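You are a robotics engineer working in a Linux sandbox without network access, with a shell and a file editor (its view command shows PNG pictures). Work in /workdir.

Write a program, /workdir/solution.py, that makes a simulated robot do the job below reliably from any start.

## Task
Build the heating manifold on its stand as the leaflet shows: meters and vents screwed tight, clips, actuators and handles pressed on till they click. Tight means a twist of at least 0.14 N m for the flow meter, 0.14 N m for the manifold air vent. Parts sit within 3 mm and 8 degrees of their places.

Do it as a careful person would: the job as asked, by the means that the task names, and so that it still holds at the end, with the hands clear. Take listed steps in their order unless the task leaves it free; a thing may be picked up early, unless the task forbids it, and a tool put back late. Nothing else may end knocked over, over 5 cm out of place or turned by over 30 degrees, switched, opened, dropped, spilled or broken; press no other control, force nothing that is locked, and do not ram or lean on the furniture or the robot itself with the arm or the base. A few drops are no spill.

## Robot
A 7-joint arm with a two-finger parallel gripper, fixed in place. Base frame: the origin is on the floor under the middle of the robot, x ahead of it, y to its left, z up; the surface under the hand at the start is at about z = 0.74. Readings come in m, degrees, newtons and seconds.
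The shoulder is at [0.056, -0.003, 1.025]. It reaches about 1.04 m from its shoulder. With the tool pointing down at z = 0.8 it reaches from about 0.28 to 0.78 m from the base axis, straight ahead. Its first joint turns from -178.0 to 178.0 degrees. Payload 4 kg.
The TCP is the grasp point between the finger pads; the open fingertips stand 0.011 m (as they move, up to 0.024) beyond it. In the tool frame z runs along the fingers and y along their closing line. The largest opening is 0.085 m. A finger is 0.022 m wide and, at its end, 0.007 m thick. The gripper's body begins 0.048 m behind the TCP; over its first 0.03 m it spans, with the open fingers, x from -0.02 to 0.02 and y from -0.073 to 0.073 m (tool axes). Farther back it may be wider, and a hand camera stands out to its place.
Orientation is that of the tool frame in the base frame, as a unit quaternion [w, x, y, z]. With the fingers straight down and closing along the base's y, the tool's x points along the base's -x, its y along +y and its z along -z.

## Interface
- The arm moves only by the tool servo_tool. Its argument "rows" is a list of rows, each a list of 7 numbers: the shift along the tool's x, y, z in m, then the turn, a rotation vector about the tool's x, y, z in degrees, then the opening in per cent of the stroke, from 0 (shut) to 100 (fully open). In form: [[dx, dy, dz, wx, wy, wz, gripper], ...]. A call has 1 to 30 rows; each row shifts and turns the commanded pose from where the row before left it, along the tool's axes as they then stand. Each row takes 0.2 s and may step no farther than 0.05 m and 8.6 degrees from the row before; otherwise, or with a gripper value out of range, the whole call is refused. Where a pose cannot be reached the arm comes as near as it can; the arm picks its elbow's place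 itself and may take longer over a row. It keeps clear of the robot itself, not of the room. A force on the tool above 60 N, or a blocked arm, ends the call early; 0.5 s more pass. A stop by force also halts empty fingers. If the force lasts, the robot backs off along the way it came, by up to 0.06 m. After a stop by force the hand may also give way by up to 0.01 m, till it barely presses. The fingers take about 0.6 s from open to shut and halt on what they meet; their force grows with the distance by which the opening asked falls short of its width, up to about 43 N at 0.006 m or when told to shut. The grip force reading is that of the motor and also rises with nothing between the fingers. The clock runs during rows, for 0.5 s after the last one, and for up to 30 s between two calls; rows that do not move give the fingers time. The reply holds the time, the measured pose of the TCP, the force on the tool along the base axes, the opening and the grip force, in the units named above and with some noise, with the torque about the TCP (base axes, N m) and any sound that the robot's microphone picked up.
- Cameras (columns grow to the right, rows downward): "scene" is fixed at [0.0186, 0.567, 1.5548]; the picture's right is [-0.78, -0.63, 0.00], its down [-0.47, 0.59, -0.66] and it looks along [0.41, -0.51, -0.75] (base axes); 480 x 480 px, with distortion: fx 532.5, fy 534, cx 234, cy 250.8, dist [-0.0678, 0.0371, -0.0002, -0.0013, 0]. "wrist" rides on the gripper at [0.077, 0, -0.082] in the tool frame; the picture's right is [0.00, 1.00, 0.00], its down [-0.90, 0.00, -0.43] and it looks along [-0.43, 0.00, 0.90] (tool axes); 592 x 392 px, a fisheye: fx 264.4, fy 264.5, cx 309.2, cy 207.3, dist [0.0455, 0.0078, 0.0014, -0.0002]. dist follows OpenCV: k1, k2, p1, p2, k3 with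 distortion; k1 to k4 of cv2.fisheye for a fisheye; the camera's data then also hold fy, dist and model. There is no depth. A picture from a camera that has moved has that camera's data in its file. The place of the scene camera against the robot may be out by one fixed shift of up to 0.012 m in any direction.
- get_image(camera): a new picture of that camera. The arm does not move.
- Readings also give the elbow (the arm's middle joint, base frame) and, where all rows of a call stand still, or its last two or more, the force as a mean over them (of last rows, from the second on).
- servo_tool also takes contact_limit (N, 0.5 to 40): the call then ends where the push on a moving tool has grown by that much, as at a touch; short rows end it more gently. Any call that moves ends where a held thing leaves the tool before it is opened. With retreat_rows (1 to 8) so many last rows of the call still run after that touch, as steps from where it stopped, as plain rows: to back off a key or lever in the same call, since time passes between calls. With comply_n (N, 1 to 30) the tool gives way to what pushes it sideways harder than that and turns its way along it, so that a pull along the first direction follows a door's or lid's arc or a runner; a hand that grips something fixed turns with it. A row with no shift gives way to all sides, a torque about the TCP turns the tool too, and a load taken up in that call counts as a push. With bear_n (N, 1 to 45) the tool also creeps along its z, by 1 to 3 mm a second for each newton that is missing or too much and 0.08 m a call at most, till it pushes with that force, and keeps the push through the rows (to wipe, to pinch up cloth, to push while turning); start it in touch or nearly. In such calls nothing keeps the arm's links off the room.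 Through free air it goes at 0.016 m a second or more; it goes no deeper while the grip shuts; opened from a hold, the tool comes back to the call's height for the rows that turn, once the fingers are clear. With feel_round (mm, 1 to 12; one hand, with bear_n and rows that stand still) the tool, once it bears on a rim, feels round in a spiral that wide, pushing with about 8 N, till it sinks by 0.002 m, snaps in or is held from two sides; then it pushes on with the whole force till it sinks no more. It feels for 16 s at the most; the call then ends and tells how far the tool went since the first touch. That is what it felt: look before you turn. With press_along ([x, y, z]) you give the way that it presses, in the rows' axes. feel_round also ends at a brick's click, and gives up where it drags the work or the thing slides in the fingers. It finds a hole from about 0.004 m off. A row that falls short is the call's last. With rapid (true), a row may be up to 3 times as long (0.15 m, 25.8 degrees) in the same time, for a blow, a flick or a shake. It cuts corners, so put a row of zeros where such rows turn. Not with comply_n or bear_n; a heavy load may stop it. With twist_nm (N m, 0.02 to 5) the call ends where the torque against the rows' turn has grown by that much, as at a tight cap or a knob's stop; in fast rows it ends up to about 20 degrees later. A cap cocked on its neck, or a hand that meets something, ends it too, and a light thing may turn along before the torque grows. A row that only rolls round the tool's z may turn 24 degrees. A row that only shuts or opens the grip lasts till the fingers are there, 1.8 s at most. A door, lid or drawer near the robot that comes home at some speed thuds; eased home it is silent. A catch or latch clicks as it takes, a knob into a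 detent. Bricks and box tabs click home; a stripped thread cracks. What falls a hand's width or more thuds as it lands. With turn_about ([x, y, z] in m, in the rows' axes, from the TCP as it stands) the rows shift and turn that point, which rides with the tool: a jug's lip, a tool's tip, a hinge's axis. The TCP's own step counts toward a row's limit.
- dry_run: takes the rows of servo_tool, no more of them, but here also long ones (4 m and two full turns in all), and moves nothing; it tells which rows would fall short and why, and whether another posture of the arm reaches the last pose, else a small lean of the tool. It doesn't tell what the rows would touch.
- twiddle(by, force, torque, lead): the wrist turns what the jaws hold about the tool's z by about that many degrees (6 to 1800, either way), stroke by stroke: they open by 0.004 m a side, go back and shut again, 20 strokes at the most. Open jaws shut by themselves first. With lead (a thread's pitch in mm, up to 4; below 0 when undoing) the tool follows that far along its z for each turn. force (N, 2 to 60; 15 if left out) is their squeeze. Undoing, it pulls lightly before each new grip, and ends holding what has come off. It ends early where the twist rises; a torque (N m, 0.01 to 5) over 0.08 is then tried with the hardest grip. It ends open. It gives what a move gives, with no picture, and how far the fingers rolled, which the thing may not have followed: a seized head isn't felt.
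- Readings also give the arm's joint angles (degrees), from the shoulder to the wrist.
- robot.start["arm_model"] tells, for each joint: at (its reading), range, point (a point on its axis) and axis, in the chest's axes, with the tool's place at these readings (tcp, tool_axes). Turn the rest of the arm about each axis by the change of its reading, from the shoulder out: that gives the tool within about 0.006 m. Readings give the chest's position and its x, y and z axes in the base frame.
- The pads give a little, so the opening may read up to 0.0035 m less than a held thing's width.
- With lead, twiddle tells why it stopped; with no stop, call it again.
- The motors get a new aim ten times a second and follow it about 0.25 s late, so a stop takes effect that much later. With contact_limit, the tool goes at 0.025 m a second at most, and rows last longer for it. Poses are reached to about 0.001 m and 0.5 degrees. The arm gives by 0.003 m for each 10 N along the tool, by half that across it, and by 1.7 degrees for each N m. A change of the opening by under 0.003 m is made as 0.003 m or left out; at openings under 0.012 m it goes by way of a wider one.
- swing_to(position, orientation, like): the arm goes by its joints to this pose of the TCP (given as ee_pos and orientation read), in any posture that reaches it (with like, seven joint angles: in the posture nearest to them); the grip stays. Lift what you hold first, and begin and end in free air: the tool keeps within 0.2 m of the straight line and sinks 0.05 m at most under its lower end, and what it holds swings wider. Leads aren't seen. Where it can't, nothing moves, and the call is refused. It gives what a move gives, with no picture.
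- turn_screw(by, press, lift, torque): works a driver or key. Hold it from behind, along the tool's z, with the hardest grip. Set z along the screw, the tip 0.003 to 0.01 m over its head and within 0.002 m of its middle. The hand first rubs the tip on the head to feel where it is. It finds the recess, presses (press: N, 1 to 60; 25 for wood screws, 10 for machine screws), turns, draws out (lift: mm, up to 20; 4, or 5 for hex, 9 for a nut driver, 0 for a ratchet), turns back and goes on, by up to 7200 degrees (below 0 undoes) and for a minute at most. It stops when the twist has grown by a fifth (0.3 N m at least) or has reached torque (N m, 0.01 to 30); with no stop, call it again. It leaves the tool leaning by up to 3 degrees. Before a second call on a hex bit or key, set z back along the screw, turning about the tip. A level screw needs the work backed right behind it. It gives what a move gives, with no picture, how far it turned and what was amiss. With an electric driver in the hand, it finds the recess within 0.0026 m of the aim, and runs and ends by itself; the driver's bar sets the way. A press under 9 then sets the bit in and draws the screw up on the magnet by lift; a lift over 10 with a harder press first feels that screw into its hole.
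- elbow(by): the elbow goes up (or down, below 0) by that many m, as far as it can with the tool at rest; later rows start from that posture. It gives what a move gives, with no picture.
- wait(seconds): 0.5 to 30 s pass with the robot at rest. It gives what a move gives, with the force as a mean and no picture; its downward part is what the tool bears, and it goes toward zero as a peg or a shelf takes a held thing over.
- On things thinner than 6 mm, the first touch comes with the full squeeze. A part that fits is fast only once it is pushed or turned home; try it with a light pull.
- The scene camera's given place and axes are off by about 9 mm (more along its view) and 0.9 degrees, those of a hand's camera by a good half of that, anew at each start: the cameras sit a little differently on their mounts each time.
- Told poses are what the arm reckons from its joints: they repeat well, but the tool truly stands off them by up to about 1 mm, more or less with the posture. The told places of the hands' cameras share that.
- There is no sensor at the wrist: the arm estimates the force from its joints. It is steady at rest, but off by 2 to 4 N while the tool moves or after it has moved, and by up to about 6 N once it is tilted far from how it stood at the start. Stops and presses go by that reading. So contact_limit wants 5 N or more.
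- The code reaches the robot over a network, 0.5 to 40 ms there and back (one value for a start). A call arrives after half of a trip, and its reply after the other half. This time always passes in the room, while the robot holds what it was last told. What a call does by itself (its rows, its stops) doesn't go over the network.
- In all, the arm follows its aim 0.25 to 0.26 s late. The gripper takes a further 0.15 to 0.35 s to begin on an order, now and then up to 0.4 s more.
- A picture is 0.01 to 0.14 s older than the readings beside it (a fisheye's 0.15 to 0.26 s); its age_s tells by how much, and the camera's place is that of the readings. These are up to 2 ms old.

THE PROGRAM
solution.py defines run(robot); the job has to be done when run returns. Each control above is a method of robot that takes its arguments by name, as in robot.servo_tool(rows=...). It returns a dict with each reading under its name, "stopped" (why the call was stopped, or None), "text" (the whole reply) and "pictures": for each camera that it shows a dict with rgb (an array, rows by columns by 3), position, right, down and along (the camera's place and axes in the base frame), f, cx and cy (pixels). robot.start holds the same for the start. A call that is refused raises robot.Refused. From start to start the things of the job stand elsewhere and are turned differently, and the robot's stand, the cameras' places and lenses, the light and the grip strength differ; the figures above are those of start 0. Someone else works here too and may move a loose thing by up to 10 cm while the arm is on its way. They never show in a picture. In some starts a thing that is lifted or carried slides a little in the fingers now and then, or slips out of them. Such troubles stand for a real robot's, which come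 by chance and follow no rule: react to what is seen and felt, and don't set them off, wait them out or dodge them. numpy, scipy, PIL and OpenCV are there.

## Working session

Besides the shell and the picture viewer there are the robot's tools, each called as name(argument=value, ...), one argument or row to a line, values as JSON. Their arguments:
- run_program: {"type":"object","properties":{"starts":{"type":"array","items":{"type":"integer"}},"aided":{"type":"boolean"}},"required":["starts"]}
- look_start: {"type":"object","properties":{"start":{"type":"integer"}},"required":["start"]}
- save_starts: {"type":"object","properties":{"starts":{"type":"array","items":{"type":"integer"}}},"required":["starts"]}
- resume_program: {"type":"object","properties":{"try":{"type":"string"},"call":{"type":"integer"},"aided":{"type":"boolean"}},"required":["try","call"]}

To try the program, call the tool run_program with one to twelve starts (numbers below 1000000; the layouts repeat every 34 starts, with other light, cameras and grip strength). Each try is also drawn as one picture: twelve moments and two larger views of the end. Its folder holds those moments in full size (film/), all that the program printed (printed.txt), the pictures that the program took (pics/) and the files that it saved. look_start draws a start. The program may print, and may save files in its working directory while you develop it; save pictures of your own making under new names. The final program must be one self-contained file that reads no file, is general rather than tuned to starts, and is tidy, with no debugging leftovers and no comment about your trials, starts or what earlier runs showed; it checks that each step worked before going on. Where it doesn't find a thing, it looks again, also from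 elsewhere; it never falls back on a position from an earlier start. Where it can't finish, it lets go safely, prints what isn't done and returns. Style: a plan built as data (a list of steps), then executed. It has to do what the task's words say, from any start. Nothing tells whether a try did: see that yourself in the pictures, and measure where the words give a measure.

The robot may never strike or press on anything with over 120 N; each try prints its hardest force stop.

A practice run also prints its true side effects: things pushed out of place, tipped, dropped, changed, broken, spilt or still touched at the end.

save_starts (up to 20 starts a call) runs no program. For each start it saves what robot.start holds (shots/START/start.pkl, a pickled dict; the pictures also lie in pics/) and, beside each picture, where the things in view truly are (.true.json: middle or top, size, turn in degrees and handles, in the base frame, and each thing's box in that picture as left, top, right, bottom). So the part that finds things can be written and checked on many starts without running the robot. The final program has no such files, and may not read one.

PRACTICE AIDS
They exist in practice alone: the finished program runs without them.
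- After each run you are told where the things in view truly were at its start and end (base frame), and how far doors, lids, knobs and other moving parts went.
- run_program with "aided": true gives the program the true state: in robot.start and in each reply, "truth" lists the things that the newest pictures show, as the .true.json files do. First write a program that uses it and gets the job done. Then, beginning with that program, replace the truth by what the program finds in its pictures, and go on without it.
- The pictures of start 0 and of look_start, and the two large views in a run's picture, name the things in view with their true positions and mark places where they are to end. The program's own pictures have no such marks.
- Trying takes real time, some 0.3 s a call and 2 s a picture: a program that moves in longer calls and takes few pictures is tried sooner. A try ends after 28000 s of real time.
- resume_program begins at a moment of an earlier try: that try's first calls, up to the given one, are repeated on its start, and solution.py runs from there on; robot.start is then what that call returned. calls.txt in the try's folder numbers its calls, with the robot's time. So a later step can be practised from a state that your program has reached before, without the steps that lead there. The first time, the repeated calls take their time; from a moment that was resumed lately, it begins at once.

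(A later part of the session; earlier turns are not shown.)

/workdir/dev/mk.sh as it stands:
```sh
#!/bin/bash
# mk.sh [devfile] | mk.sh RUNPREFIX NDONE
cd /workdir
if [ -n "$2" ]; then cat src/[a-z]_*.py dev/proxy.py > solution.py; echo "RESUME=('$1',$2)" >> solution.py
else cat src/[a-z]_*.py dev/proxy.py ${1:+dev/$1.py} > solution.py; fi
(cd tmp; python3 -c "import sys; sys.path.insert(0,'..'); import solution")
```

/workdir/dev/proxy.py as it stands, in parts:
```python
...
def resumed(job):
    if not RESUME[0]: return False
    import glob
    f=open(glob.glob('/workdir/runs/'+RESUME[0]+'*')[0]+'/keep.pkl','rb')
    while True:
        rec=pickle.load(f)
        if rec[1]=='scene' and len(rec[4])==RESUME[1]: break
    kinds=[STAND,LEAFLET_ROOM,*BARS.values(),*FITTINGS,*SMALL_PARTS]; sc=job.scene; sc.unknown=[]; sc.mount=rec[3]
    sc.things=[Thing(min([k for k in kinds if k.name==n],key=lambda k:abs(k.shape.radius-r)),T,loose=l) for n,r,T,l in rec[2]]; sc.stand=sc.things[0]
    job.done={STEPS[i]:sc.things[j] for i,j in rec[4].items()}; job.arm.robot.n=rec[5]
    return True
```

```bash
cd /workdir && dev/mk.sh
```

```text
(no output)
```

run_program(
  starts=[0,1,2,4,5,6,7,8,9,10,11,21],
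  aided=true,
)

```text
start 0: the simulator could not run this start; take another

start 1: the simulator could not run this start; take another

start 2: the program ran to its end; ended at 2397 s after 1318 calls; force stops 0; side effects: none; picture: runs/031_start2/film.png
truly, at the start (base frame, m): flow bar middle [0.335, 0.192, 0.782], turned -90.0 degrees; return bar middle [0.424, -0.008, 0.784], turned -5.0 degrees; red lock ring middle [0.673, 0.179, 0.747], turned -50.0 degrees; red lock ring middle [0.633, 0.038, 0.747], turned 86.0 degrees; red lock ring middle [0.513, 0.159, 0.747], turned -31.0 degrees; saddle clip middle [0.509, 0.261, 0.748], turned -48.0 degrees; saddle clip middle [0.531, 0.41, 0.748], turned 130.0 degrees; saddle clip middle [0.373, -0.477, 0.748], turned -159.0 degrees; saddle clip middle [0.568, -0.219, 0.748], turned -78.0 degrees; flow meter middle [0.42, 0.377, 0.751], turned 57.0 degrees; valve actuator middle [0.273, -0.3, 0.76], turned -167.0 degrees; flow meter middle [0.421, 0.165, 0.751], turned -111.0 degrees; valve actuator middle [0.681, -0.206, 0.76], turned -5.0 degrees; flow meter middle [0.417, 0.26, 0.751], turned 167.0 degrees; valve actuator middle [0.421, -0.158, 0.76], turned 114.0 degrees; manifold air vent middle [0.659, 0.271, 0.754], turned 49.0 degrees
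truly, at the end (base frame, m): flow bar middle [0.57, 0.007, 0.857], turned -90.0 degrees; return bar middle [0.48, -0.006, 0.802], turned 90.0 degrees; red lock ring middle [0.673, 0.179, 0.747], turned -50.0 degrees; red lock ring middle [0.485, -0.24, 0.747], turned 57.0 degrees; red lock ring middle [0.365, 0.48, 0.747], turned -5.0 degrees; saddle clip middle [0.48, 0.088, 0.814], turned 90.0 degrees; saddle clip middle [0.57, 0.088, 0.869], turned 90.0 degrees; saddle clip middle [0.57, -0.088, 0.869], turned -90.0 degrees; saddle clip middle [0.48, -0.088, 0.814], turned 90.0 degrees; flow meter middle [0.42, 0.377, 0.751], turned 57.0 degrees; valve actuator middle [0.273, -0.3, 0.76], turned -167.0 degrees; flow meter middle [0.421, 0.165, 0.751], turned -111.0 degrees; valve actuator middle [0.681, -0.206, 0.76], turned -5.0 degrees; flow meter middle [0.417, 0.26, 0.751], turned 167.0 degrees; valve actuator middle [0.421, -0.158, 0.76], turned 114.0 degrees; manifold air vent middle [0.659, 0.271, 0.754], turned 49.0 degrees
Setback: the held thing left the tool; the commanded pose is now the measured one
Setback: the blue handle does not click
Setback: the blue handle does not click
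Setback: the blue handle does not click
Setback: the blue handle does not click
Setback: the blue handle does not click
Setback: the blue handle does not click
Setback: the blue handle does not click
Setback: the blue handle does not click
Setback: the blue handle does not click
Setback: the blue handle does not click
Setback: the blue handle does not click
Setback: the blue handle does not click
Not done: ['blue handle', 'flow meter', 'flow meter', 'flow meter', 'lock ring', 'lock ring', 'lock ring', 'air vent', 'air vent', 'actuator', 'actuator', 'actuator']

start 4: the program did not end by itself; ended at 100 s after 66 calls; force stops 0; side effects: none; picture: runs/031_start4/film.png
truly, at the start (base frame, m): flow bar middle [0.008, 0.471, 0.776], turned -41.0 degrees; return bar middle [0.37, 0.174, 0.782], turned -45.0 degrees; red lock ring middle [0.52, 0.477, 0.747], turned -151.0 degrees; red lock ring middle [0.301, 0.355, 0.747], turned 122.0 degrees; red lock ring middle [0.089, 0.586, 0.747], turned -75.0 degrees; saddle clip middle [-0.064, 0.706, 0.748], turned 0.0 degrees; saddle clip middle [0.05, 0.755, 0.748], turned -165.0 degrees; saddle clip middle [0.44, 0.021, 0.748], turned 48.0 degrees; saddle clip middle [0.536, 0.113, 0.748], turned 100.0 degrees; flow meter middle [0.285, 0.75, 0.751], turned 101.0 degrees; valve actuator middle [0.42, 0.221, 0.76], turned 138.0 degrees; flow meter middle [0.13, 0.54, 0.751], turned 137.0 degrees; valve actuator middle [0.684, 0.055, 0.76], turned 16.0 degrees; flow meter middle [0.365, 0.61, 0.751], turned 107.0 degrees; valve actuator middle [0.627, 0.215, 0.76], turned 154.0 degrees; manifold air vent middle [0.222, 0.586, 0.754], turned 88.0 degrees
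truly, at the end (base frame, m): flow bar middle [0.008, 0.471, 0.776], turned -41.0 degrees; return bar middle [0.37, 0.174, 0.782], turned -45.0 degrees; red lock ring middle [0.52, 0.477, 0.747], turned -151.0 degrees; red lock ring middle [0.301, 0.355, 0.747], turned 122.0 degrees; red lock ring middle [0.089, 0.586, 0.747], turned -75.0 degrees; saddle clip middle [-0.064, 0.706, 0.748], turned 0.0 degrees; saddle clip middle [0.05, 0.755, 0.748], turned -165.0 degrees; saddle clip middle [0.44, 0.021, 0.748], turned 48.0 degrees; saddle clip middle [0.536, 0.113, 0.748], turned 100.0 degrees; flow meter middle [0.285, 0.75, 0.751], turned 101.0 degrees; valve actuator middle [0.42, 0.221, 0.76], turned 138.0 degrees; flow meter middle [0.13, 0.54, 0.751], turned 137.0 degrees; valve actuator middle [0.684, 0.055, 0.76], turned 16.0 degrees; flow meter middle [0.365, 0.61, 0.751], turned 107.0 degrees; valve actuator middle [0.627, 0.215, 0.76], turned 154.0 degrees; manifold air vent middle [0.222, 0.586, 0.754], turned 88.0 degrees

start 5: the simulator could not run this start; take another

start 6: the program ran to its end; ended at 2397 s after 1263 calls; force stops 1, the hardest at 60 N; side effects: none; picture: runs/031_start6/film.png
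truly, at the start (base frame, m): flow bar middle [0.335, 0.092, 0.782], turned -90.0 degrees; return bar middle [0.4, -0.236, 0.776], turned -120.0 degrees; red lock ring middle [0.49, 0.04, 0.747], turned 111.0 degrees; red lock ring middle [0.386, 0.364, 0.747], turned -86.0 degrees; red lock ring middle [0.413, 0.064, 0.747], turned -147.0 degrees; saddle clip middle [0.529, 0.284, 0.748], turned 90.0 degrees; saddle clip middle [0.361, 0.307, 0.748], turned 88.0 degrees; saddle clip middle [0.731, -0.368, 0.748], turned 141.0 degrees; saddle clip middle [0.411, -0.017, 0.748], turned 84.0 degrees; flow meter middle [0.717, 0.267, 0.751], turned -45.0 degrees; valve actuator middle [0.564, -0.276, 0.76], turned -134.0 degrees; flow meter middle [0.661, 0.035, 0.751], turned -59.0 degrees; valve actuator middle [0.412, -0.516, 0.76], turned 91.0 degrees; flow meter middle [0.652, 0.275, 0.751], turned -174.0 degrees; valve actuator middle [0.664, -0.246, 0.76], turned -91.0 degrees; manifold air vent middle [0.427, 0.323, 0.754], turned -161.0 degrees
truly, at the end (base frame, m): flow bar middle [0.57, -0.094, 0.857], turned -90.0 degrees; return bar middle [0.48, -0.093, 0.802], turned -90.0 degrees; red lock ring middle [0.445, -0.34, 0.747], turned 75.0 degrees; red lock ring middle [0.386, 0.364, 0.747], turned -86.0 degrees; red lock ring middle [0.413, 0.064, 0.747], turned -147.0 degrees; saddle clip middle [0.48, -0.188, 0.814], turned 90.0 degrees; saddle clip middle [0.57, -0.012, 0.869], turned -89.0 degrees; saddle clip middle [0.817, -0.398, 0.748], turned 167.0 degrees; saddle clip middle [0.48, -0.012, 0.814], turned 90.0 degrees; flow meter middle [0.717, 0.267, 0.751], turned -45.0 degrees; valve actuator middle [0.564, -0.276, 0.76], turned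 -134.0 degrees; valve actuator middle [0.412, -0.516, 0.76], turned 91.0 degrees; valve actuator middle [0.664, -0.246, 0.76], turned -91.0 degrees; manifold air vent middle [0.427, 0.323, 0.754], turned -161.0 degrees; red butterfly handle middle [0.649, -0.128, 0.748], turned 85.0 degrees; blue butterfly handle middle [0.601, -0.404, 0.748], turned 82.0 degrees
Setback: no saddle clip can be picked up
Setback: no saddle clip can be picked up
Setback: no saddle clip can be picked up
Setback: no saddle clip can be picked up
Setback: no saddle clip can be picked up
Setback: no saddle clip can be picked up
Setback: no saddle clip can be picked up
Setback: no saddle clip can be picked up
Setback: no saddle clip can be picked up
Setback: no saddle clip can be picked up
Setback: no saddle clip can be picked up
Setback: no saddle clip can be picked up
Not done: ['saddle clip', 'blue handle', 'red handle', 'flow meter', 'flow meter', 'flow meter', 'lock ring', 'lock ring', 'lock ring', 'air vent', 'air vent', 'actuator', 'actuator', 'actuator']

start 7: the program ran to its end; ended at 5421 s after 2541 calls; force stops 0; side effects: mf handle1 is still touched; picture: runs/031_start7/film.png
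truly, at the start (base frame, m): flow bar middle [0.449, 0.08, 0.785], turned -168.0 degrees; return bar middle [0.335, -0.138, 0.782], turned -90.0 degrees; red lock ring middle [0.57, 0.426, 0.747], turned 56.0 degrees; red lock ring middle [0.539, 0.188, 0.747], turned -81.0 degrees; red lock ring middle [0.277, 0.248, 0.747], turned -15.0 degrees; saddle clip middle [0.496, 0.559, 0.748], turned -1.0 degrees; saddle clip middle [0.462, 0.27, 0.748], turned 92.0 degrees; saddle clip middle [0.622, -0.172, 0.748], turned 77.0 degrees; saddle clip middle [0.425, -0.216, 0.748], turned 60.0 degrees; flow meter middle [0.453, 0.186, 0.754], turned 19.0 degrees; valve actuator middle [0.678, 0.111, 0.76], turned 94.0 degrees; flow meter middle [0.643, 0.362, 0.751], turned 123.0 degrees; valve actuator middle [0.657, -0.333, 0.76], turned -71.0 degrees; flow meter middle [0.63, -0.057, 0.753], turned -140.0 degrees; valve actuator middle [0.549, -0.122, 0.76], turned 172.0 degrees; manifold air vent middle [0.421, 0.449, 0.754], turned 42.0 degrees
truly, at the end (base frame, m): flow bar middle [0.571, 0.057, 0.857], turned -90.0 degrees; return bar middle [0.48, 0.057, 0.802], turned -90.0 degrees; red lock ring middle [0.57, 0.426, 0.747], turned 56.0 degrees; red lock ring middle [0.407, -0.389, 0.747], turned -128.0 degrees; red lock ring middle [0.277, 0.248, 0.747], turned -15.0 degrees; saddle clip middle [0.57, -0.038, 0.869], turned 90.0 degrees; saddle clip middle [0.48, 0.138, 0.814], turned 90.0 degrees; saddle clip middle [0.57, 0.138, 0.869], turned -90.0 degrees; saddle clip middle [0.48, -0.038, 0.814], turned -90.0 degrees; flow meter middle [0.486, -0.31, 0.751], turned -60.0 degrees; valve actuator middle [0.678, 0.111, 0.76], turned 94.0 degrees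; flow meter middle [0.643, 0.362, 0.751], turned 123.0 degrees; valve actuator middle [0.657, -0.333, 0.76], turned -71.0 degrees; flow meter middle [0.63, -0.057, 0.753], turned -140.0 degrees; valve actuator middle [0.549, -0.122, 0.76], turned 172.0 degrees; manifold air vent middle [0.421, 0.449, 0.754], turned 42.0 degrees
Setback: no return bar can be picked up
Setback: no return bar can be picked up
Setback: no return bar can be picked up
Setback: no return bar can be picked up
Setback: no return bar can be picked up
Setback: no return bar can be picked up
Setback: stopped in row 5: the held thing left the tool; the commanded pose is now the measured one
Setback: the held thing left the tool; the commanded pose is now the measured one
Setback: the red handle is not where it was
Setback: no red handle is found
Setback: no red handle is found
Setback: no red handle is found
Setback: no red handle is found
Setback: no red handle is found
Setback: no red handle is found
Setback: no red handle can be picked up
Setback: no red handle can be picked up
Setback: no red handle can be picked up
Setback: no red handle can be picked up
Not done: ['red handle', 'flow meter', 'flow meter', 'flow meter', 'lock ring', 'lock ring', 'lock ring', 'air vent', 'air vent', 'actuator', 'actuator', 'actuator']

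start 8: the simulator could not run this start; take another

start 9: the program ran to its end; ended at 1200 s after 618 calls; force stops 0; side effects: none; picture: runs/031_start9/film.png
truly, at the start (base frame, m): flow bar middle [0.335, 0.242, 0.782], turned -90.0 degrees; return bar middle [0.425, 0.003, 0.782], turned -162.0 degrees; red lock ring middle [0.281, 0.208, 0.747], turned -82.0 degrees; red lock ring middle [0.665, 0.265, 0.747], turned 167.0 degrees; red lock ring middle [0.267, 0.282, 0.747], turned 133.0 degrees; saddle clip middle [0.407, 0.481, 0.748], turned 8.0 degrees; saddle clip middle [0.411, 0.166, 0.748], turned -95.0 degrees; saddle clip middle [0.629, 0.066, 0.748], turned -179.0 degrees; saddle clip middle [0.604, -0.293, 0.748], turned 137.0 degrees; flow meter middle [0.522, 0.279, 0.751], turned -146.0 degrees; valve actuator middle [0.599, -0.194, 0.76], turned -24.0 degrees; flow meter middle [0.669, 0.152, 0.751], turned 54.0 degrees; valve actuator middle [0.343, -0.304, 0.76], turned -126.0 degrees; flow meter middle [0.68, 0.053, 0.751], turned 12.0 degrees; valve actuator middle [0.448, -0.149, 0.76], turned 84.0 degrees; manifold air vent middle [0.428, 0.245, 0.754], turned -138.0 degrees
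truly, at the end (base frame, m): flow bar middle [0.571, 0.056, 0.857], turned -90.0 degrees; return bar middle [0.48, 0.057, 0.802], turned -90.0 degrees; red lock ring middle [0.281, 0.208, 0.747], turned -82.0 degrees; red lock ring middle [0.665, 0.265, 0.747], turned 167.0 degrees; red lock ring middle [0.267, 0.282, 0.747], turned 133.0 degrees; saddle clip middle [0.48, -0.038, 0.814], turned -90.0 degrees; saddle clip middle [0.387, 0.079, 0.748], turned -93.0 degrees; saddle clip middle [0.48, 0.138, 0.814], turned -90.0 degrees; saddle clip middle [0.604, -0.293, 0.748], turned 137.0 degrees; flow meter middle [0.522, 0.279, 0.751], turned -146.0 degrees; valve actuator middle [0.567, -0.188, 0.76], turned 60.0 degrees; flow meter middle [0.669, 0.152, 0.751], turned 54.0 degrees; valve actuator middle [0.343, -0.304, 0.76], turned -126.0 degrees; valve actuator middle [0.448, -0.149, 0.76], turned 84.0 degrees; manifold air vent middle [0.428, 0.245, 0.754], turned -138.0 degrees; red butterfly handle middle [0.441, -0.341, 0.748], turned 97.0 degrees
Setback: the fingers did not close well on the saddle clip
Setback: no saddle clip can be picked up
Setback: no saddle clip can be picked up
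Setback: no saddle clip can be picked up
Setback: no saddle clip can be picked up
Setback: no saddle clip can be picked up
Setback: no saddle clip can be picked up
Setback: no saddle clip can be picked up
Setback: no saddle clip can be picked up
Setback: no saddle clip can be picked up
Setback: no saddle clip can be picked up
Setback: no saddle clip can be picked up
Setback: no saddle clip can be picked up
Setback: no saddle clip can be picked up
Setback: no saddle clip can be picked up
Setback: no saddle clip can be picked up
Setback: no saddle clip can be picked up
Setback: no saddle clip can be picked up
Setback: no saddle clip can be picked up
Setback: no saddle clip can be picked up
Setback: no saddle clip can be picked up
Setback: no saddle clip can be picked up
Setback: no saddle clip can be picked up
Setback: no saddle clip can be picked up
Setback: no saddle clip can be picked up
Not done: ['saddle clip', 'saddle clip', 'blue handle', 'red handle', 'flow meter', 'flow meter', 'flow meter', 'lock ring', 'lock ring', 'lock ring', 'air vent', 'air vent', 'actuator', 'actuator', 'actuator']

start 10: the simulator could not run this start; take another

start 11: the simulator could not run this start; take another

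start 21: the program ran to its end; ended at 5385 s after 2344 calls; force stops 0; side effects: none; picture: runs/031_start21/film.png
truly, at the start (base frame, m): flow bar middle [0.208, 0.408, 0.782], turned -45.0 degrees; return bar middle [0.476, 0.139, 0.782], turned -45.0 degrees; red lock ring middle [0.318, 0.586, 0.747], turned 26.0 degrees; red lock ring middle [0.245, 0.64, 0.747], turned -15.0 degrees; red lock ring middle [0.338, 0.405, 0.747], turned -92.0 degrees; saddle clip middle [0.167, 0.545, 0.748], turned -76.0 degrees; saddle clip middle [0.625, 0.459, 0.748], turned 19.0 degrees; saddle clip middle [0.401, 0.121, 0.748], turned -115.0 degrees; saddle clip middle [0.64, 0.342, 0.748], turned 44.0 degrees; flow meter middle [0.273, 0.774, 0.751], turned -79.0 degrees; valve actuator middle [0.348, 0.192, 0.76], turned -45.0 degrees; flow meter middle [0.46, 0.624, 0.751], turned 142.0 degrees; valve actuator middle [0.683, 0.099, 0.76], turned -61.0 degrees; flow meter middle [0.242, 0.278, 0.751], turned 95.0 degrees; valve actuator middle [0.809, 0.189, 0.76], turned -16.0 degrees; manifold air vent middle [0.061, 0.559, 0.754], turned 150.0 degrees
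truly, at the end (base frame, m): flow bar middle [0.504, 0.443, 0.857], turned -45.0 degrees; return bar middle [0.441, 0.38, 0.802], turned -45.0 degrees; red lock ring middle [0.509, 0.439, 0.909], turned -1.0 degrees; red lock ring middle [0.544, 0.403, 0.909], turned -45.0 degrees; saddle clip middle [0.383, 0.437, 0.814], turned -45.0 degrees; saddle clip middle [0.571, 0.376, 0.869], turned -45.0 degrees; saddle clip middle [0.508, 0.313, 0.814], turned -45.0 degrees; flow meter middle [0.544, 0.403, 0.91], turned -143.0 degrees; valve actuator middle [0.41, 0.41, 0.851], turned -45.0 degrees; valve actuator middle [0.445, 0.375, 0.851], turned -45.0 degrees; flow meter middle [0.508, 0.439, 0.91], turned -150.0 degrees; valve actuator middle [0.481, 0.34, 0.851], turned -69.0 degrees; manifold air vent middle [0.599, 0.348, 0.907], turned -71.0 degrees; manifold air vent middle [0.536, 0.285, 0.852], turned -69.0 degrees; blue butterfly handle middle [0.352, 0.468, 0.841], turned 135.0 degrees; manifold leaflet middle [0.699, 0.628, 0.873], turned -45.0 degrees
Setback: the blue handle is not where it was
Setback: no blue handle is found
Setback: no blue handle is found
Setback: no blue handle is found
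Setback: no blue handle is found
Setback: no blue handle is found
Setback: the fingers meet something
Setback: the fingers meet something
Setback: the fingers meet something
Setback: the fingers meet something
Setback: the red handle has slipped out
Setback: the flow meter is not where it was
Not done: []
```

```bash
cd /workdir; ls runs | grep 031; cat runs/031_start4/printed.txt; tail -5 runs/031_start4/log.txt | cut -c1-200; tail -3 runs/031_start4/calls.txt; ls -la runs/031_start4; for s in 2 6 7 9 21; do grep -e DONE runs/031_start$s/log.txt | tail -1; done; cat dev/lq.sh dev/sh.py dev/off.py dev/top.py
```

```text
031_start0
031_start1
031_start10
031_start11
031_start2
031_start21
031_start4
031_start5
031_start6
031_start7
031_start8
031_start9
60 PIC 18 view<look_at<sweep
61 swing swing<travel<look_at 94.7 [246.6 620.5 947.3] F [0.3, -2.2, 0.3] q [78, 40, 0, 70, 12, 56, -23] w 0.0 36.8
63 PIC 19 view<look_at<sweep
64 swing swing<travel<look_at 98.8 [138.1 756.3 947.1] F [-0.6, 0.6, 0.0] q [83, 57, -2, 36, -1, 70, -23] w 0.0 36.9
66 PIC 20 view<look_at<sweep
64 98.8 s swing_to
65 100.0 s wait
66 100.2 s get_image
total 15772
drwxr-xr-x  4 agent agent     4096 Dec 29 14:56 .
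drwxr-xr-x 52 agent agent     4096 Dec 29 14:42 ..
-rw-r--r--  1 agent agent     1179 Jan  1  1970 calls.txt
drwxr-xr-x  2 agent agent     4096 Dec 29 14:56 film
-rw-r--r--  1 agent agent  1333322 Jan  1  1970 film.png
-rw-r--r--  1 agent agent        0 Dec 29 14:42 keep.pkl
-rw-r--r--  1 agent agent     3531 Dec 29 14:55 log.txt
drwxr-xr-x  2 agent agent     4096 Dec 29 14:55 pics
-rw-r--r--  1 agent agent 14678845 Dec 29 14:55 pics.pkl
-rw-r--r--  1 agent agent        0 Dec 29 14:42 printed.txt
-rw-r--r--  1 agent agent   107741 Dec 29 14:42 solution.py
DONE red handle 7 resume 1036 wall 2346 cpu 166
DONE saddle clip 4 resume 443 wall 1439 cpu 123
DONE blue handle 6 resume 812 wall 1971 cpu 165
DONE saddle clip 3 resume 432 wall 1438 cpu 146
DONE actuator 18 resume 2323 wall 6223 cpu 877
#!/bin/bash
# short log: lq.sh [runprefix] [extra grep -v args]
R=$(ls -d /workdir/runs/${1}* | tail -1); shift
grep -v -e " swing " -e " servo " -e " wait " -e "PIC" -e "recheck [^*]*$" -e "^  room " -e " twidd " "$@" $R/log.txt | cut -c1-170
import pickle,sys,glob
sys.path.insert(0,'/workdir')
from dev.tools import sheet
def load(run):
    D=[]; f=open(run+'/pics.pkl','rb')
    while True:
        try: D.append(pickle.load(f))
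        except Exception: return D
if __name__=='__main__':
    a=sys.argv[1:]; run=sorted(glob.glob('/workdir/runs/*'))[-1]
    if a and '_' in a[0]: run=glob.glob('/workdir/runs/'+a.pop(0)+'*')[0]
    full=a and a[0]=='f' and a.pop(0)
    D=load(run); k=[int(x) for x in a] or range(len(D))
    sheet([D[i]['pic']['rgb'] if full else D[i]['pic']['rgb'][60:380,130:490] for i in k],3 if full else 4,labels=['%d %s'%(i,D[i]['tag'][5:]) for i in k],scale=0.9 if full else 1)
import sys; sys.path.insert(0,'/workdir')
from dev.lib import *
from dev.sh import load
import dev.lib as L
def log(*a): print(*a)
L.log=log
def rundir(p): return glob.glob('/workdir/runs/'+p+'*')[0]
def offline(p,n=None):
    r=rundir(p); D=load(r)[:n]; m,F=pickle.load(open(r+'/found.pkl','rb'))
    sc=Scene(None); sc.mount=m; sc.stand=Thing(STAND,F[0][2],loose=False); sc.things=[sc.stand,Thing(LEAFLET_ROOM,sc.stand.T@at(10,180),loose=False)]
    return sc,[View(d['pic'],d['p'],d['w'],m) for d in D],F
def kept(p):
    K=[]; f=open(rundir(p)+'/keep.pkl','rb')
    while True:
        try: K.append(pickle.load(f))
        except Exception: return K
KINDS=[STAND,LEAFLET_ROOM,*BARS.values(),*FITTINGS,*SMALL_PARTS]
def kind_of(name,radius=None): return min([k for k in KINDS if k.name==name],key=lambda k:abs(k.shape.radius-(radius or 0)))
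def job_at(rec):
    job=Job.__new__(Job); job.scene=sc=Scene(None); sc.unknown=[]; sc.mount=rec[3]
    sc.things=[Thing(kind_of(n,r),T,loose=l) for n,r,T,l in rec[2]]; sc.stand=sc.things[0]; return job
if __name__=='__main__':
    sc,V,F=offline(sys.argv[1],21); sc.find_stand=lambda:V; sc.sweep=lambda:[]; sc.look_at=lambda *a:[]
    ts=sc.take_stock; sc.take_stock=lambda s,g,r: ts(s,g,1)
    t=time.time(); sc.survey(); print(time.time()-t)
    t=time.time(); te=sc.terrain(); print('terrain',time.time()-t)
    for m in (2,4,8,14,24,44,60): t=time.time(); te.under(np.zeros((1,3)),m); print(m,round(time.time()-t,3),end=' ')
from dev.off import *
def topview(sc,marks=(),half=(0.62,0.36),px=0.001):
    te=sc.terrain(); g=np.stack(np.meshgrid(np.arange(-half[0],half[0],px),np.arange(half[1],-half[1]+0.06,-px),[0]),-1)[:,:,0]
    h=(te.under(apply(sc.stand.T,g))-BENCH)
    im=cv2.applyColorMap(np.uint8(np.clip(np.sqrt(h/0.16),0,1)*255),cv2.COLORMAP_TURBO)[...,::-1].copy()
    def P(p): q=apply(inverse(sc.stand.T),p); return int((q[0]+half[0])/px),int((half[1]-q[1])/px)
    for t in sc.things:
        if t.loose and t.kind.grips: cv2.putText(im,t.kind.name[:9],P(t.centre),0,0.4,(255,255,255),1)
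    for r in (0.3,0.4,0.5,0.6,0.7,0.8,0.9): cv2.circle(im,P(SHOULDER),int(r/px),(120,120,120),1)
    for m in marks: cv2.circle(im,P(m),12,(255,0,255),2)
    return im
def scene_rec(run,n=-1): return [r for r in kept(run) if r[1]=='scene'][n]
```

```bash
cd /workdir && for s in 0 1 5 8 10 11; do echo "== $s"; ls -la runs/031_start$s | tail -n +4; tail -2 runs/031_start$s/log.txt | cut -c1-200; done 2>&1 | head -80; free -m; dmesg 2>/dev/null | tail -5
```

```text
== 0
drwxr-xr-x  2 agent agent     4096 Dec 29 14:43 .link
-rw-r--r--  1 agent agent        0 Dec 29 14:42 keep.pkl
-rw-r--r--  1 agent agent     3429 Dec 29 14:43 log.txt
drwxr-xr-x  2 agent agent     4096 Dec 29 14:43 pics
-rw-r--r--  1 agent agent 14678845 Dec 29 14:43 pics.pkl
-rw-r--r--  1 agent agent        0 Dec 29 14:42 printed.txt
-rw-r--r--  1 agent agent   107741 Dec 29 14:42 solution.py
63 swing swing<travel<look_at 88.6 [560.4 390.5 945.8] F [1.2, -2.5, -1.0] q [44, 40, 0, 70, 15, 58, -50] w 0.0 34.4
65 PIC 20 view<look_at<sweep
== 1
drwxr-xr-x  2 agent agent     4096 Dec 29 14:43 .link
-rw-r--r--  1 agent agent        0 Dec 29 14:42 keep.pkl
-rw-r--r--  1 agent agent     3418 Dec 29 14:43 log.txt
drwxr-xr-x  2 agent agent     4096 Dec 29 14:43 pics
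-rw-r--r--  1 agent agent 14678845 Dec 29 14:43 pics.pkl
-rw-r--r--  1 agent agent        0 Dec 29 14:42 printed.txt
-rw-r--r--  1 agent agent   107741 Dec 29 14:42 solution.py
63 swing swing<travel<look_at 89.8 [560.9 340.  946.3] F [1.2, 1.0, 3.0] q [39, 35, -1, 79, 15, 53, -48] w 0.0 37.7
65 PIC 20 view<look_at<sweep
== 5
drwxr-xr-x  2 agent agent     4096 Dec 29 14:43 .link
-rw-r--r--  1 agent agent        0 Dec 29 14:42 keep.pkl
-rw-r--r--  1 agent agent     3471 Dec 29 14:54 log.txt
drwxr-xr-x  2 agent agent     4096 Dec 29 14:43 pics
-rw-r--r--  1 agent agent 14678845 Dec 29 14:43 pics.pkl
-rw-r--r--  1 agent agent        0 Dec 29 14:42 printed.txt
-rw-r--r--  1 agent agent   107741 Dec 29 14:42 solution.py
  FIND flow bar 1 [(1.15, 284, 392, 783)]
  FIND holder 1 [(0.83, 545, 461, 748), (0.44, 295, 18, 748)]
== 8
drwxr-xr-x  2 agent agent     4096 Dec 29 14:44 .link
-rw-r--r--  1 agent agent        0 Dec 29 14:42 keep.pkl
-rw-r--r--  1 agent agent     2920 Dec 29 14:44 log.txt
drwxr-xr-x  2 agent agent     4096 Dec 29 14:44 pics
-rw-r--r--  1 agent agent 11882885 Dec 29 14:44 pics.pkl
-rw-r--r--  1 agent agent        0 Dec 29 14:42 printed.txt
-rw-r--r--  1 agent agent   107741 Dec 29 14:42 solution.py
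52 swing swing<travel<look_at 82.5 [ 697.2 -274.8  946.8] F [2.1, 1.6, -1.2] q [-20, 46, 0, 59, 8, 59, -73] w 0.0 34.9
54 PIC 16 view<look_at<sweep
== 10
drwxr-xr-x  2 agent agent     4096 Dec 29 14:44 .link
-rw-r--r--  1 agent agent        0 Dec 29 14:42 keep.pkl
-rw-r--r--  1 agent agent     2812 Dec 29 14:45 log.txt
drwxr-xr-x  2 agent agent     4096 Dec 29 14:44 pics
-rw-r--r--  1 agent agent 11882885 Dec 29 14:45 pics.pkl
-rw-r--r--  1 agent agent        0 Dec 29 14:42 printed.txt
-rw-r--r--  1 agent agent   107741 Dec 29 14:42 solution.py
51 swing swing<travel<look_at 85.3 [ 613.7 -347.8  946.7] F [1.5, 0.0, 0.5] q [-37, 41, 0, 67, -13, 58, 73] w 0.0 39.0
53 PIC 16 view<look_at<sweep
== 11
drwxr-xr-x  2 agent agent     4096 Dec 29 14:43 .link
-rw-r--r--  1 agent agent        0 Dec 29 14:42 keep.pkl
-rw-r--r--  1 agent agent     3546 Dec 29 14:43 log.txt
drwxr-xr-x  2 agent agent     4096 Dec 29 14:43 pics
-rw-r--r--  1 agent agent 14678845 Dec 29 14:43 pics.pkl
-rw-r--r--  1 agent agent        0 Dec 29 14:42 printed.txt
-rw-r--r--  1 agent agent   107741 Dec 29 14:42 solution.py
64 swing swing<travel<look_at 98.6 [628.9 289.8 962.2] F [0.2, 1.0, 0.8] q [27, 51, -1, 43, 1, 86, -28] w 0.0 31.4
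66 PIC 20 view<look_at<sweep
               total        used        free      shared  buff/cache   available
Mem:            3987         425        3573          13         224        3562
Swap:              0           0           0
```

```bash
cd /workdir && dev/lq.sh 031_start2 -e "FIND [ahclbs][^a]" -e "FIND air" -e "FIND flow m" -e "FIND red" -e "FIND sad" -e inhand | awk '/DONE saddle/{exit} {print}' | head -70
```

```text
STAND [0.83]
CALIB 0.65 [ 0.8 -0.3 -3.5] [477.2 405.8 740. ] -45.08 wall 713 cpu 47
LEAF [(0.79, array([ -0., 220.]))] wall 808 cpu 60
  FIND return bar 1 [(0.88, 475, 139, 783)]
  FIND flow bar 1 [(0.81, 207, 407, 784), (0.0, 302, 679, 779)]
  recheck saddle clip * 1.53 1.62 [-0.1 -0.3  0. ]
ASIDE saddle clip [639. 340. 748.] [574. 170. 748.]
  hover saddle clip 1.07 0.81 [0.  1.2 0. ] 0.2
  set saddle clip True [ 0.6 -0.5 -0.2] [0.7 0.8 2.5] 
  recheck return bar * 2.36 1.86 [ 0.1  0.3 -1.4]
MOVE return bar True cost 0.3 lean 0 0 w 0.032 [476. 139. 782.] [445. 374. 807.]
  hover return bar 2.18 0.7 [ 0.5 -1.1  0. ] 0.0
  refit stand 0.54 [ 0.2 -0.5  0. ] -0.12
  set return bar True [ 0.5  0.2 -1.1] [ 0.8  1.1 -4.5] 
DONE return bar 0 resume 151 wall 1105 cpu 146
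  recheck flow bar * 1.36 1.51 [ 0.5  0.3 -0.9]
MOVE flow bar True cost 0.4 lean 0 0 w 0.032 [208. 408. 783.] [509. 438. 862.]
  hover flow bar 1.25 0.51 [-0.1 -0.7  0. ] 0.0
  refit stand 0.42 [-0.  -0.6  0. ] 0.02
  set flow bar True [ 0.2  0.4 -0.6] [ 1.9  1.6 -4.6] 
DONE flow bar 1 resume 185 wall 1152 cpu 152
CALIB 0.43 [ 1.6  0.4 -3.3] [(array([ 0.1, -0.2, -0. ]), -0.02), (array([-0.8,  0.6, -0. ]), 0.01), (array([-0.6,  0.5,  0. ]), -0.04)] wall 1188 cpu 153
  recheck saddle clip * 1.25 1.68 [ 0.1 -0.5  0. ]
MOVE saddle clip False cost 5.1 lean 34 55 w 0.051000000000000004 [168. 544. 748.] [618.  38. 740.]
  hover saddle clip 1.79 0.83 [-0.3 -0.1  0. ] 0.5
REFUSED swing_to swing<travel<carry it found no way there; nothing moved [68.1, 32.7, 2.0, 114.5, 100.1, -22.3, 112.1] [0.1701, 0.5359, 0.8603] {'position': [0.277, 0.507
REFUSED swing_to swing<swing<travel it found no way there; nothing moved [68.1, 32.7, 2.0, 114.5, 100.1, -22.3, 112.1] [0.1701, 0.5359, 0.8603] {'position': [0.431, 0.569
  set saddle clip True [ 0.2  0.1 -0.1] [1.6 0.9 0.6] 
MOVE saddle clip True cost 4.7 lean 0 0 w 0.051000000000000004 [618.  38. 758.] [383. 437. 796.]
  hover saddle clip 1.38 0.82 [-1. -0.  0.] 0.1
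  refit return bar 0.62 [ 0.4  0.1 -0. ] -0.05
  set saddle clip True [-0.  -0.5  1.6] [0.2 1.7 3.2] 
  press saddle clip [ 0.2  0.5 -2. ] [-2.4 -1.1 15.1] heard: snap
```

```bash
cd /workdir && sed -i 's#^R=.*#R=$(ls -d /workdir/runs/${1}* | head -1); shift#' dev/lq.sh && sed -i "s#return glob.glob('/workdir/runs/'+p+'\*')\[0\]#return sorted(glob.glob('/workdir/runs/'+p+'*'))[0]#" dev/off.py && sed -i "s#run=glob.glob('/workdir/runs/'+a.pop(0)+'\*')\[0\]#run=sorted(glob.glob('/workdir/runs/'+a.pop(0)+'*'))[0]#" dev/sh.py && sed -i "s#open(glob.glob('/workdir/runs/'+RESUME\[0\]+'\*')\[0\]#open(sorted(glob.glob('/workdir/runs/'+RESUME[0]+'*'))[0]#" dev/proxy.py && dev/lq.sh 031_start2 -e inhand | awk '/DONE saddle/{exit} {print}' | head -70
```

```text
STAND [0.86]
CALIB 0.46 [-1.2  0.3  1.8] [ 5.247e+02 -1.000e-01  7.399e+02] -89.97 wall 57 cpu 3
LEAF [(1.42, array([-79., 193.]))] wall 745 cpu 47
  FIND return bar 1 [(1.26, 438, -10, 784)]
  FIND flow bar 1 [(1.22, 335, 192, 783)]
  FIND holder 1 [(0.97, 595, 260, 748), (0.45, 345, -182, 748)]
  FIND cradle 2 [(4.38, 335, -195, 759), (1.98, 335, 185, 759), (0.0, 460, 419, 759)]
  FIND holder 1 [(0.83, 465, 375, 748)]
  FIND actuator 3 [(1.24, 421, -159, 760), (1.09, 681, -206, 760), (0.02, 272, -300, 760), (0.0, 538, 80, 885)]
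  FIND air vent 2 [(1.32, 660, 271, 754), (1.22, 628, 468, 754), (0.0, 406, 381, 768)]
  FIND flow meter 3 [(1.37, 421, 165, 751), (1.21, 417, 260, 751), (0.73, 420, 377, 751), (0.66, 296, 0, 753)]
  FIND blue handle 1 [(1.17, 425, -333, 748)]
  FIND red handle 1 [(1.16, 563, -318, 748), (0.16, 675, 177, 745)]
  FIND lock ring 3 [(1.38, 633, 38, 747), (1.31, 513, 159, 747), (1.28, 673, 179, 747)]
  FIND saddle clip 4 [(1.62, 531, 409, 748), (1.62, 509, 261, 748), (1.41, 568, -219, 748), (1.35, 373, -477, 748), (0.07, 282, -298, 748)]
  FIND actuator 1 [(0.27, 272, -300, 760), (0.0, 535, 80, 887)]
  FIND actuator 1 [(0.59, 272, -300, 760), (0.0, 535, 80, 887)]
  recheck lock ring * 1.38 2.0 [-0.  0.  0.]
ASIDE lock ring [633.  38. 747.] [ 485. -240.  740.]
  hover lock ring 1.06 1.06 [-0.2  0.1  0. ] 0.0
  set lock ring True [-0.1  0.1  0.3] [ 0.3 -1.2  1.1] 
  recheck lock ring * 1.36 1.98 [-0.1 -0.   0. ]
ASIDE lock ring [513. 159. 747.] [364. 480. 740.]
  hover lock ring 1.2 1.05 [ 0.4 -0.4 -0. ] 0.0
  set lock ring True [ 0.3  0.5 -0.4] [-0.1 -1.4  2.5] 
  recheck return bar * 1.07 2.18 [0.1 0.4 0.1]
MOVE return bar True cost 0.5 lean 8 0 w 0.032 [438.  -9. 784.] [480.  -0. 807.]
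  hover return bar 1.46 0.7 [-0.7 -0.1  0. ] 0.1
  refit stand 0.43 [-0.4 -0.1 -0. ] -0.16
  set return bar True [ 0.5  0.4 -2.4] [ 0.7 -1.4 -4.3] 
DONE return bar 0 resume 191 wall 1122 cpu 116
  recheck flow bar * 1.36 1.62 [0.2 0.1 0.4]
MOVE flow bar True cost 0.5 lean 0 0 w 0.032 [335. 192. 783.] [570.  -0. 862.]
  hover flow bar 1.22 0.55 [ 0.3 -0.4 -0. ] 0.1
  refit stand 0.35 [-0.1 -0.  -0. ] 0.0
  set flow bar True [ 0.2  0.  -0.2] [-0.3 -2.7 -4.9] 
DONE flow bar 1 resume 230 wall 1173 cpu 122
CALIB 0.34 [-0.4  0.3  1.5] [(array([ 0. , -0.1, -0. ]), 0.02), (array([-0.8,  0.7, -0. ]), -0.0), (array([-0.4,  0.6, -0. ]), -0.08)] wall 1204 cpu 123
  recheck saddle clip * 0.65 1.63 [0.1 0.1 0. ]
MOVE saddle clip False cost 1.7 lean 0 0 w 0.051000000000000004 [509. 261. 748.] [509. 289. 748.]
  hover saddle clip 1.72 0.72 [ 0.3 -0.2 -0. ] 0.1
  set saddle clip True [ 0.7  0.3 -0.2] [-0.1 -1.9  3.6] 
MOVE saddle clip False cost 3.9 lean 34 55 w 0.051000000000000004 [524. 280. 748.] [524. 280. 740.]
  hover saddle clip 0.31 0.83 [ 0.   0.4 -0. ] 0.4
  set saddle clip True [0.5 0.5 1. ] [-2.6 -2.5  1.7] 
MOVE saddle clip True cost 3.2 lean 0 0 w 0.051000000000000004 [524. 280. 758.] [480.  89. 796.]
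  hover saddle clip 0.64 0.82 [ 0.1  0.2 -0. ] 0.0
  refit return bar 0.33 [0.3 0.3 0. ] -0.06
  set saddle clip True [-0.4 -0.5  1.9] [-1.5 -1.6  2.5] 
  press saddle clip [ 0.  -0.3 -1.7] [-4.3 -1.4 20.5] heard: snap
```

```bash
cd /workdir && dev/lq.sh 031_start6 -e "inhand.*[0-9]$" | awk '/DONE flow bar/{p=1} p{print}' | head -70; grep -n -i "force on the tool\|60 N" runs/031_start6/log.txt | grep -v TOUCH | head -3 | cut -c1-400
```

```text
DONE flow bar 1 resume 168 wall 1074 cpu 107
CALIB 0.37 [ 0.9  2.9 -5.7] [(array([ 0.3, -0. , -0. ]), -0.01), (array([ 0. ,  0.9, -0. ]), -0.15), (array([0.5, 0.3, 0. ]), 0.15)] wall 1107 cpu 109
  recheck saddle clip * 0.85 1.5 [-0.  -0.4 -0. ]
MOVE saddle clip False cost 2.3 lean 0 0 w 0.01 [411. -17. 748.] [ 430. -429.  748.]
  hover saddle clip 0.68 0.52 [0.2 0.2 0. ] 0.1
  set saddle clip True [ 0.  -0.6  0.3] [ 0.  -1.2  0.8] 
MOVE saddle clip False cost 2.5 lean 39 50 w 0.051000000000000004 [ 445. -420.  748.] [ 445. -420.  740.]
  hover saddle clip 0.86 0.84 [-0.4 -0.5 -0. ] 0.2
  set saddle clip True [-0.1  0.1 -0.1] [-2.8 -1.  -0.4] 
MOVE saddle clip True cost 3.3 lean 0 0 w 0.051000000000000004 [ 445. -420.  758.] [481. -12. 796.]
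  hover saddle clip 0.89 0.83 [ 0.   0.3 -0. ] 0.5
  grip saddle clip 0.34 0.47 -0.5
  refit return bar 0.54 [ 0.3  0.2 -0. ] 0.01
  set saddle clip True [-0.1 -0.2  1.2] [-1.  -1.1  1.8] 
  press saddle clip [ 0.3  0.  -0.9] [-3.  -1.  14.8] heard: snap
DONE saddle clip 2 resume 294 wall 1244 cpu 116
  recheck saddle clip * 0.86 1.62 [ 0.  -0.1 -0. ]
MOVE saddle clip False cost 3.9 lean 39 50 w 0.051000000000000004 [529. 284. 748.] [525. 380. 740.]
  hover saddle clip 0.62 0.84 [ 0.  -0.7 -0. ] 0.1
  set saddle clip True [ 0.3  0.4 -0.5] [-5.9 -2.6 -0.6] heard: snap
MOVE saddle clip True cost 3.3 lean 0 0 w 0.051000000000000004 [525. 380. 758.] [ 480. -188.  796.]
  hover saddle clip 1.08 0.83 [-0.2 -0.6 -0. ] 0.2
  refit return bar 0.6 [ 0.2 -0.2 -0. ] -0.05
  set saddle clip True [-0.2 -0.1  1.9] [-0.6 -0.6  0.7] 
  press saddle clip [-0.2 -0.8 -1.7] [-5.9  2.3 20.6] heard: snap
DONE saddle clip 3 resume 368 wall 1349 cpu 119
  recheck saddle clip * 0.9 1.63 [ 0.2 -0.6  0. ]
MOVE saddle clip False cost 4.1 lean 34 55 w 0.051000000000000004 [361. 307. 748.] [525. 380. 740.]
  hover saddle clip 0.9 0.85 [-0.1 -0.2  0. ] 0.4
  set saddle clip True [-0.3  0.4 -0.7] [-0.8 -2.4  1.2] heard: snap
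MOVE saddle clip True cost 1.3 lean 0 0 w 0.051000000000000004 [525. 380. 758.] [570. -12. 851.]
  hover saddle clip 0.94 0.83 [-0.1  0.6 -0. ] 0.0
  refit flow bar 0.47 [0.2 0.1 0. ] 0.1
  set saddle clip True [0.3 0.  1.6] [0.2 0.1 2. ] 
  press saddle clip [ 0.1  0.2 -1.3] [-7.  -1.6 20.9] heard: snap
DONE saddle clip 4 resume 443 wall 1439 cpu 123
  recheck saddle clip * 1.64 1.63 [-0.7 -0.3 -0. ]
DRAG saddle clip [ 731. -368.  748.] [-12.  22.   0.]
  recheck saddle clip * 0.0 1.55 [-0.5  0.  -0. ]
  FIND saddle clip 1 [(1.39, 733, -367, 748), (0.41, 664, -246, 752)]
  recheck saddle clip * 1.63 1.52 [-0.2  0.1 -0. ]
DRAG saddle clip [ 733. -367.  748.] [-12.  22.   0.]
  recheck saddle clip * 0.0 1.57 [-0.2 -0.7  0. ]
  FIND saddle clip 1 [(1.48, 744, -367, 748), (0.08, 616, -208, 760)]
  recheck saddle clip * 1.82 1.62 [-0.2  0.1  0. ]
DRAG saddle clip [ 744. -367.  748.] [-25.   0.   0.]
  recheck saddle clip * 0.0 1.55 [ 3.2 -0.6 -0. ]
  FIND saddle clip 1 [(1.61, 743, -369, 748), (0.15, 615, -210, 760)]
SETBACK no saddle clip can be picked up
  recheck saddle clip * 1.71 1.61 [-0.   0.3 -0. ]
DRAG saddle clip [ 743. -368.  748.] [-25.   0.   0.]
  recheck saddle clip * 0.0 1.55 [ 0.4 -0.2 -0. ]
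  FIND saddle clip 1 [(1.56, 747, -368, 748), (0.07, 692, -254, 767)]
  recheck saddle clip * 1.21 1.6 [-0.   0.2 -0. ]
DRAG saddle clip [ 747. -368.  748.] [-25.   0.   0.]
  recheck saddle clip * 0.0 1.55 [ 1.7 -0.4 -0. ]
  FIND saddle clip 1 [(1.79, 749, -369, 748), (0.22, 603, -223, 755)]
  recheck saddle clip * 1.41 1.6 [0.1 0.4 0. ]
DRAG saddle clip [ 749. -369.  748.] [-25.   0.   0.]
  recheck saddle clip * 0.0 1.55 [ 0.2  0.2 -0. ]
  FIND saddle clip 1 [(1.63, 750, -369, 748), (0.12, 674, -245, 749)]
SETBACK no saddle clip can be picked up
  recheck saddle clip * 1.47 1.6 [-0.  0.  0.]
DRAG saddle clip [ 750. -369.  748.] [-25.   0.   0.]
  recheck saddle clip * 0.01 1.55 [2.2 2.2 0. ]
  FIND saddle clip 1 [(1.83, 754, -371, 748), (0.1, 694, -260, 768)]
  recheck saddle clip * 1.3 1.65 [ 0.1  0.  -0. ]
DRAG saddle clip [ 754. -371.  748.] [-25.   0.   0.]
  recheck saddle clip * 0.0 1.62 [ 0.   0.9 -0. ]
  FIND saddle clip 1 [(1.03, 761, -370, 748), (0.12, 580, -291, 759)]
647:580 servo order<drag<make_room 1079.3 [ 723.3 -359.3  778.7] F [-2.2, -1.1, -1.8] w 0.0 33.5 bear_n=7 stopped in row 5: the force on the tool passed its limit at 60 N (the readings are from after the stop); the commanded pose is now the measured one
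```

```bash
cd /workdir && dev/lq.sh 031_start9 -e "inhand.*[0-9]$" | awk '/DONE flow bar/{p=1} p{print}' | head -60
```

```text
DONE flow bar 1 resume 143 wall 1051 cpu 121
CALIB 0.34 [ 3.8 -1.1 -0.4] [(array([ 0.2, -0.1, -0. ]), -0.06), (array([-0.4,  0.7, -0. ]), -0.14), (array([0.4, 0.5, 0. ]), -0.08)] wall 1082 cpu 123
  recheck saddle clip * 1.18 1.51 [ 2.   0.7 -2.5]
MOVE saddle clip False cost 3.1 lean 4 4 w 0.01 [413. 167. 745.] [ 383. -430.  748.]
  hover saddle clip 0.26 0.84 [-1.3  1.2  0. ] 1.6
SETBACK the fingers did not close well on the saddle clip
  recheck saddle clip * 1.15 1.54 [-0.2  0.1  0. ]
  FIND saddle clip 1 [(0.4, 634, 67, 752), (0.14, 617, -24, 756)]
MOVE saddle clip False cost 3.5 lean 15 15 w 0.051000000000000004 [629.  66. 748.] [ 414. -446.  748.]
  hover saddle clip 1.31 0.75 [-0.4  0.2  0. ] 0.0
  set saddle clip True [ 0.6 -0.5  0.2] [ 1.3 -2.4 -0.3] 
MOVE saddle clip False cost 3.1 lean 39 50 w 0.051000000000000004 [ 405. -430.  748.] [ 405. -430.  740.]
  hover saddle clip 0.85 0.55 [ 0.7 -0.5 -0. ] 0.3
  set saddle clip True [0.5 0.1 0.2] [ 0.5 -2.8 -1.5] 
MOVE saddle clip True cost 3.3 lean 0 0 w 0.051000000000000004 [ 405. -430.  758.] [480. 139. 796.]
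  hover saddle clip 1.14 0.82 [ 0.9 -0.2 -0. ] 0.2
  refit return bar 0.5 [ 0.1  0.1 -0. ] -0.0
  set saddle clip True [-0.5 -0.3  1.6] [ 0.3 -0.4  1.7] 
  press saddle clip [-0.1  0.3 -1.6] [-5.3 -3.1 19.1] heard: snap
DONE saddle clip 2 resume 290 wall 1253 cpu 136
  recheck saddle clip * 1.73 1.55 [-0.1  0.7 -0. ]
  FIND saddle clip 1 [(0.78, 604, -293, 748), (0.12, 466, -149, 759)]
  recheck blue handle * 1.23 2.22 [ 0.   0.2 -0. ]
ASIDE blue handle [ 601. -383.  748.] [ 525. -350.  740.]
  hover blue handle 1.06 1.05 [0.5 0.2 0. ] 0.1
  set blue handle True [ 0.2 -0.4  0.5] [ 1.1 -3.3 -1.2] heard: snap
  recheck saddle clip * 1.85 1.53 [-0.4  0.2  0. ]
MOVE saddle clip False cost 0.7 lean 0 0 w 0.051000000000000004 [407. 481. 748.] [347. 450. 748.]
  hover saddle clip 2.11 0.73 [0.8 0.1 0. ] 0.3
  set saddle clip True [ 0.6  0.2 -0.2] [ 0.8 -2.2 -0.2] heard: snap
MOVE saddle clip False cost 2.4 lean 34 55 w 0.051000000000000004 [365. 450. 748.] [365. 450. 740.]
  hover saddle clip 1.25 0.84 [ 0.4  0.  -0. ] 0.2
  set saddle clip True [ 0.6 -0.3 -0.1] [-0.4 -3.8  3.6] heard: snap
MOVE saddle clip True cost 3.2 lean 0 0 w 0.051000000000000004 [365. 450. 758.] [480. -37. 796.]
  hover saddle clip 1.15 0.83 [ 0.2 -0.1 -0. ] 0.3
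  refit return bar 0.44 [ 0.4 -0.1  0. ] 0.06
  set saddle clip True [-0.2  0.2  1.5] [-0.1 -1.5  1.6] 
  press saddle clip [ 0.4 -0.  -1.7] [-6.8 -1.4 26.1] heard: snap
DONE saddle clip 3 resume 432 wall 1438 cpu 146
  recheck saddle clip * 0.76 1.52 [0. 0. 0.]
  recheck actuator * 1.19 1.9 [-0.   0.4  0. ]
ASIDE actuator [ 599. -194.  760.] [ 543. -178.  760.]
  hover actuator 0.54 1.04 [-0.1  0.2  0. ] 0.1
  set actuator True [ 0.6 -0.2  0.1] [-0.8 -1.4  1.9] heard: snap
  recheck saddle clip * 0.57 1.49 [-0.2 -0.1  0. ]
SETBACK no saddle clip can be picked up
  recheck saddle clip * 0.53 1.41 [-0.1  0.1  0. ]
SETBACK no saddle clip can be picked up
  recheck saddle clip * 0.63 1.64 [-0.2 -0.3  0. ]
SETBACK no saddle clip can be picked up
  recheck saddle clip * 0.48 1.59 [ 0.4  0.4 -0. ]
SETBACK no saddle clip can be picked up
  recheck saddle clip * 0.51 1.63 [-1. -1.  0.]
SETBACK no saddle clip can be picked up
  recheck saddle clip * 0.49 1.59 [ 0.1 -0.3  0. ]
SETBACK no saddle clip can be picked up
  recheck saddle clip * 0.64 1.66 [-0.2  0.  -0. ]
SETBACK no saddle clip can be picked up
  recheck saddle clip * 0.52 1.6 [-0.  -0.1  0. ]
SETBACK no saddle clip can be picked up
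```

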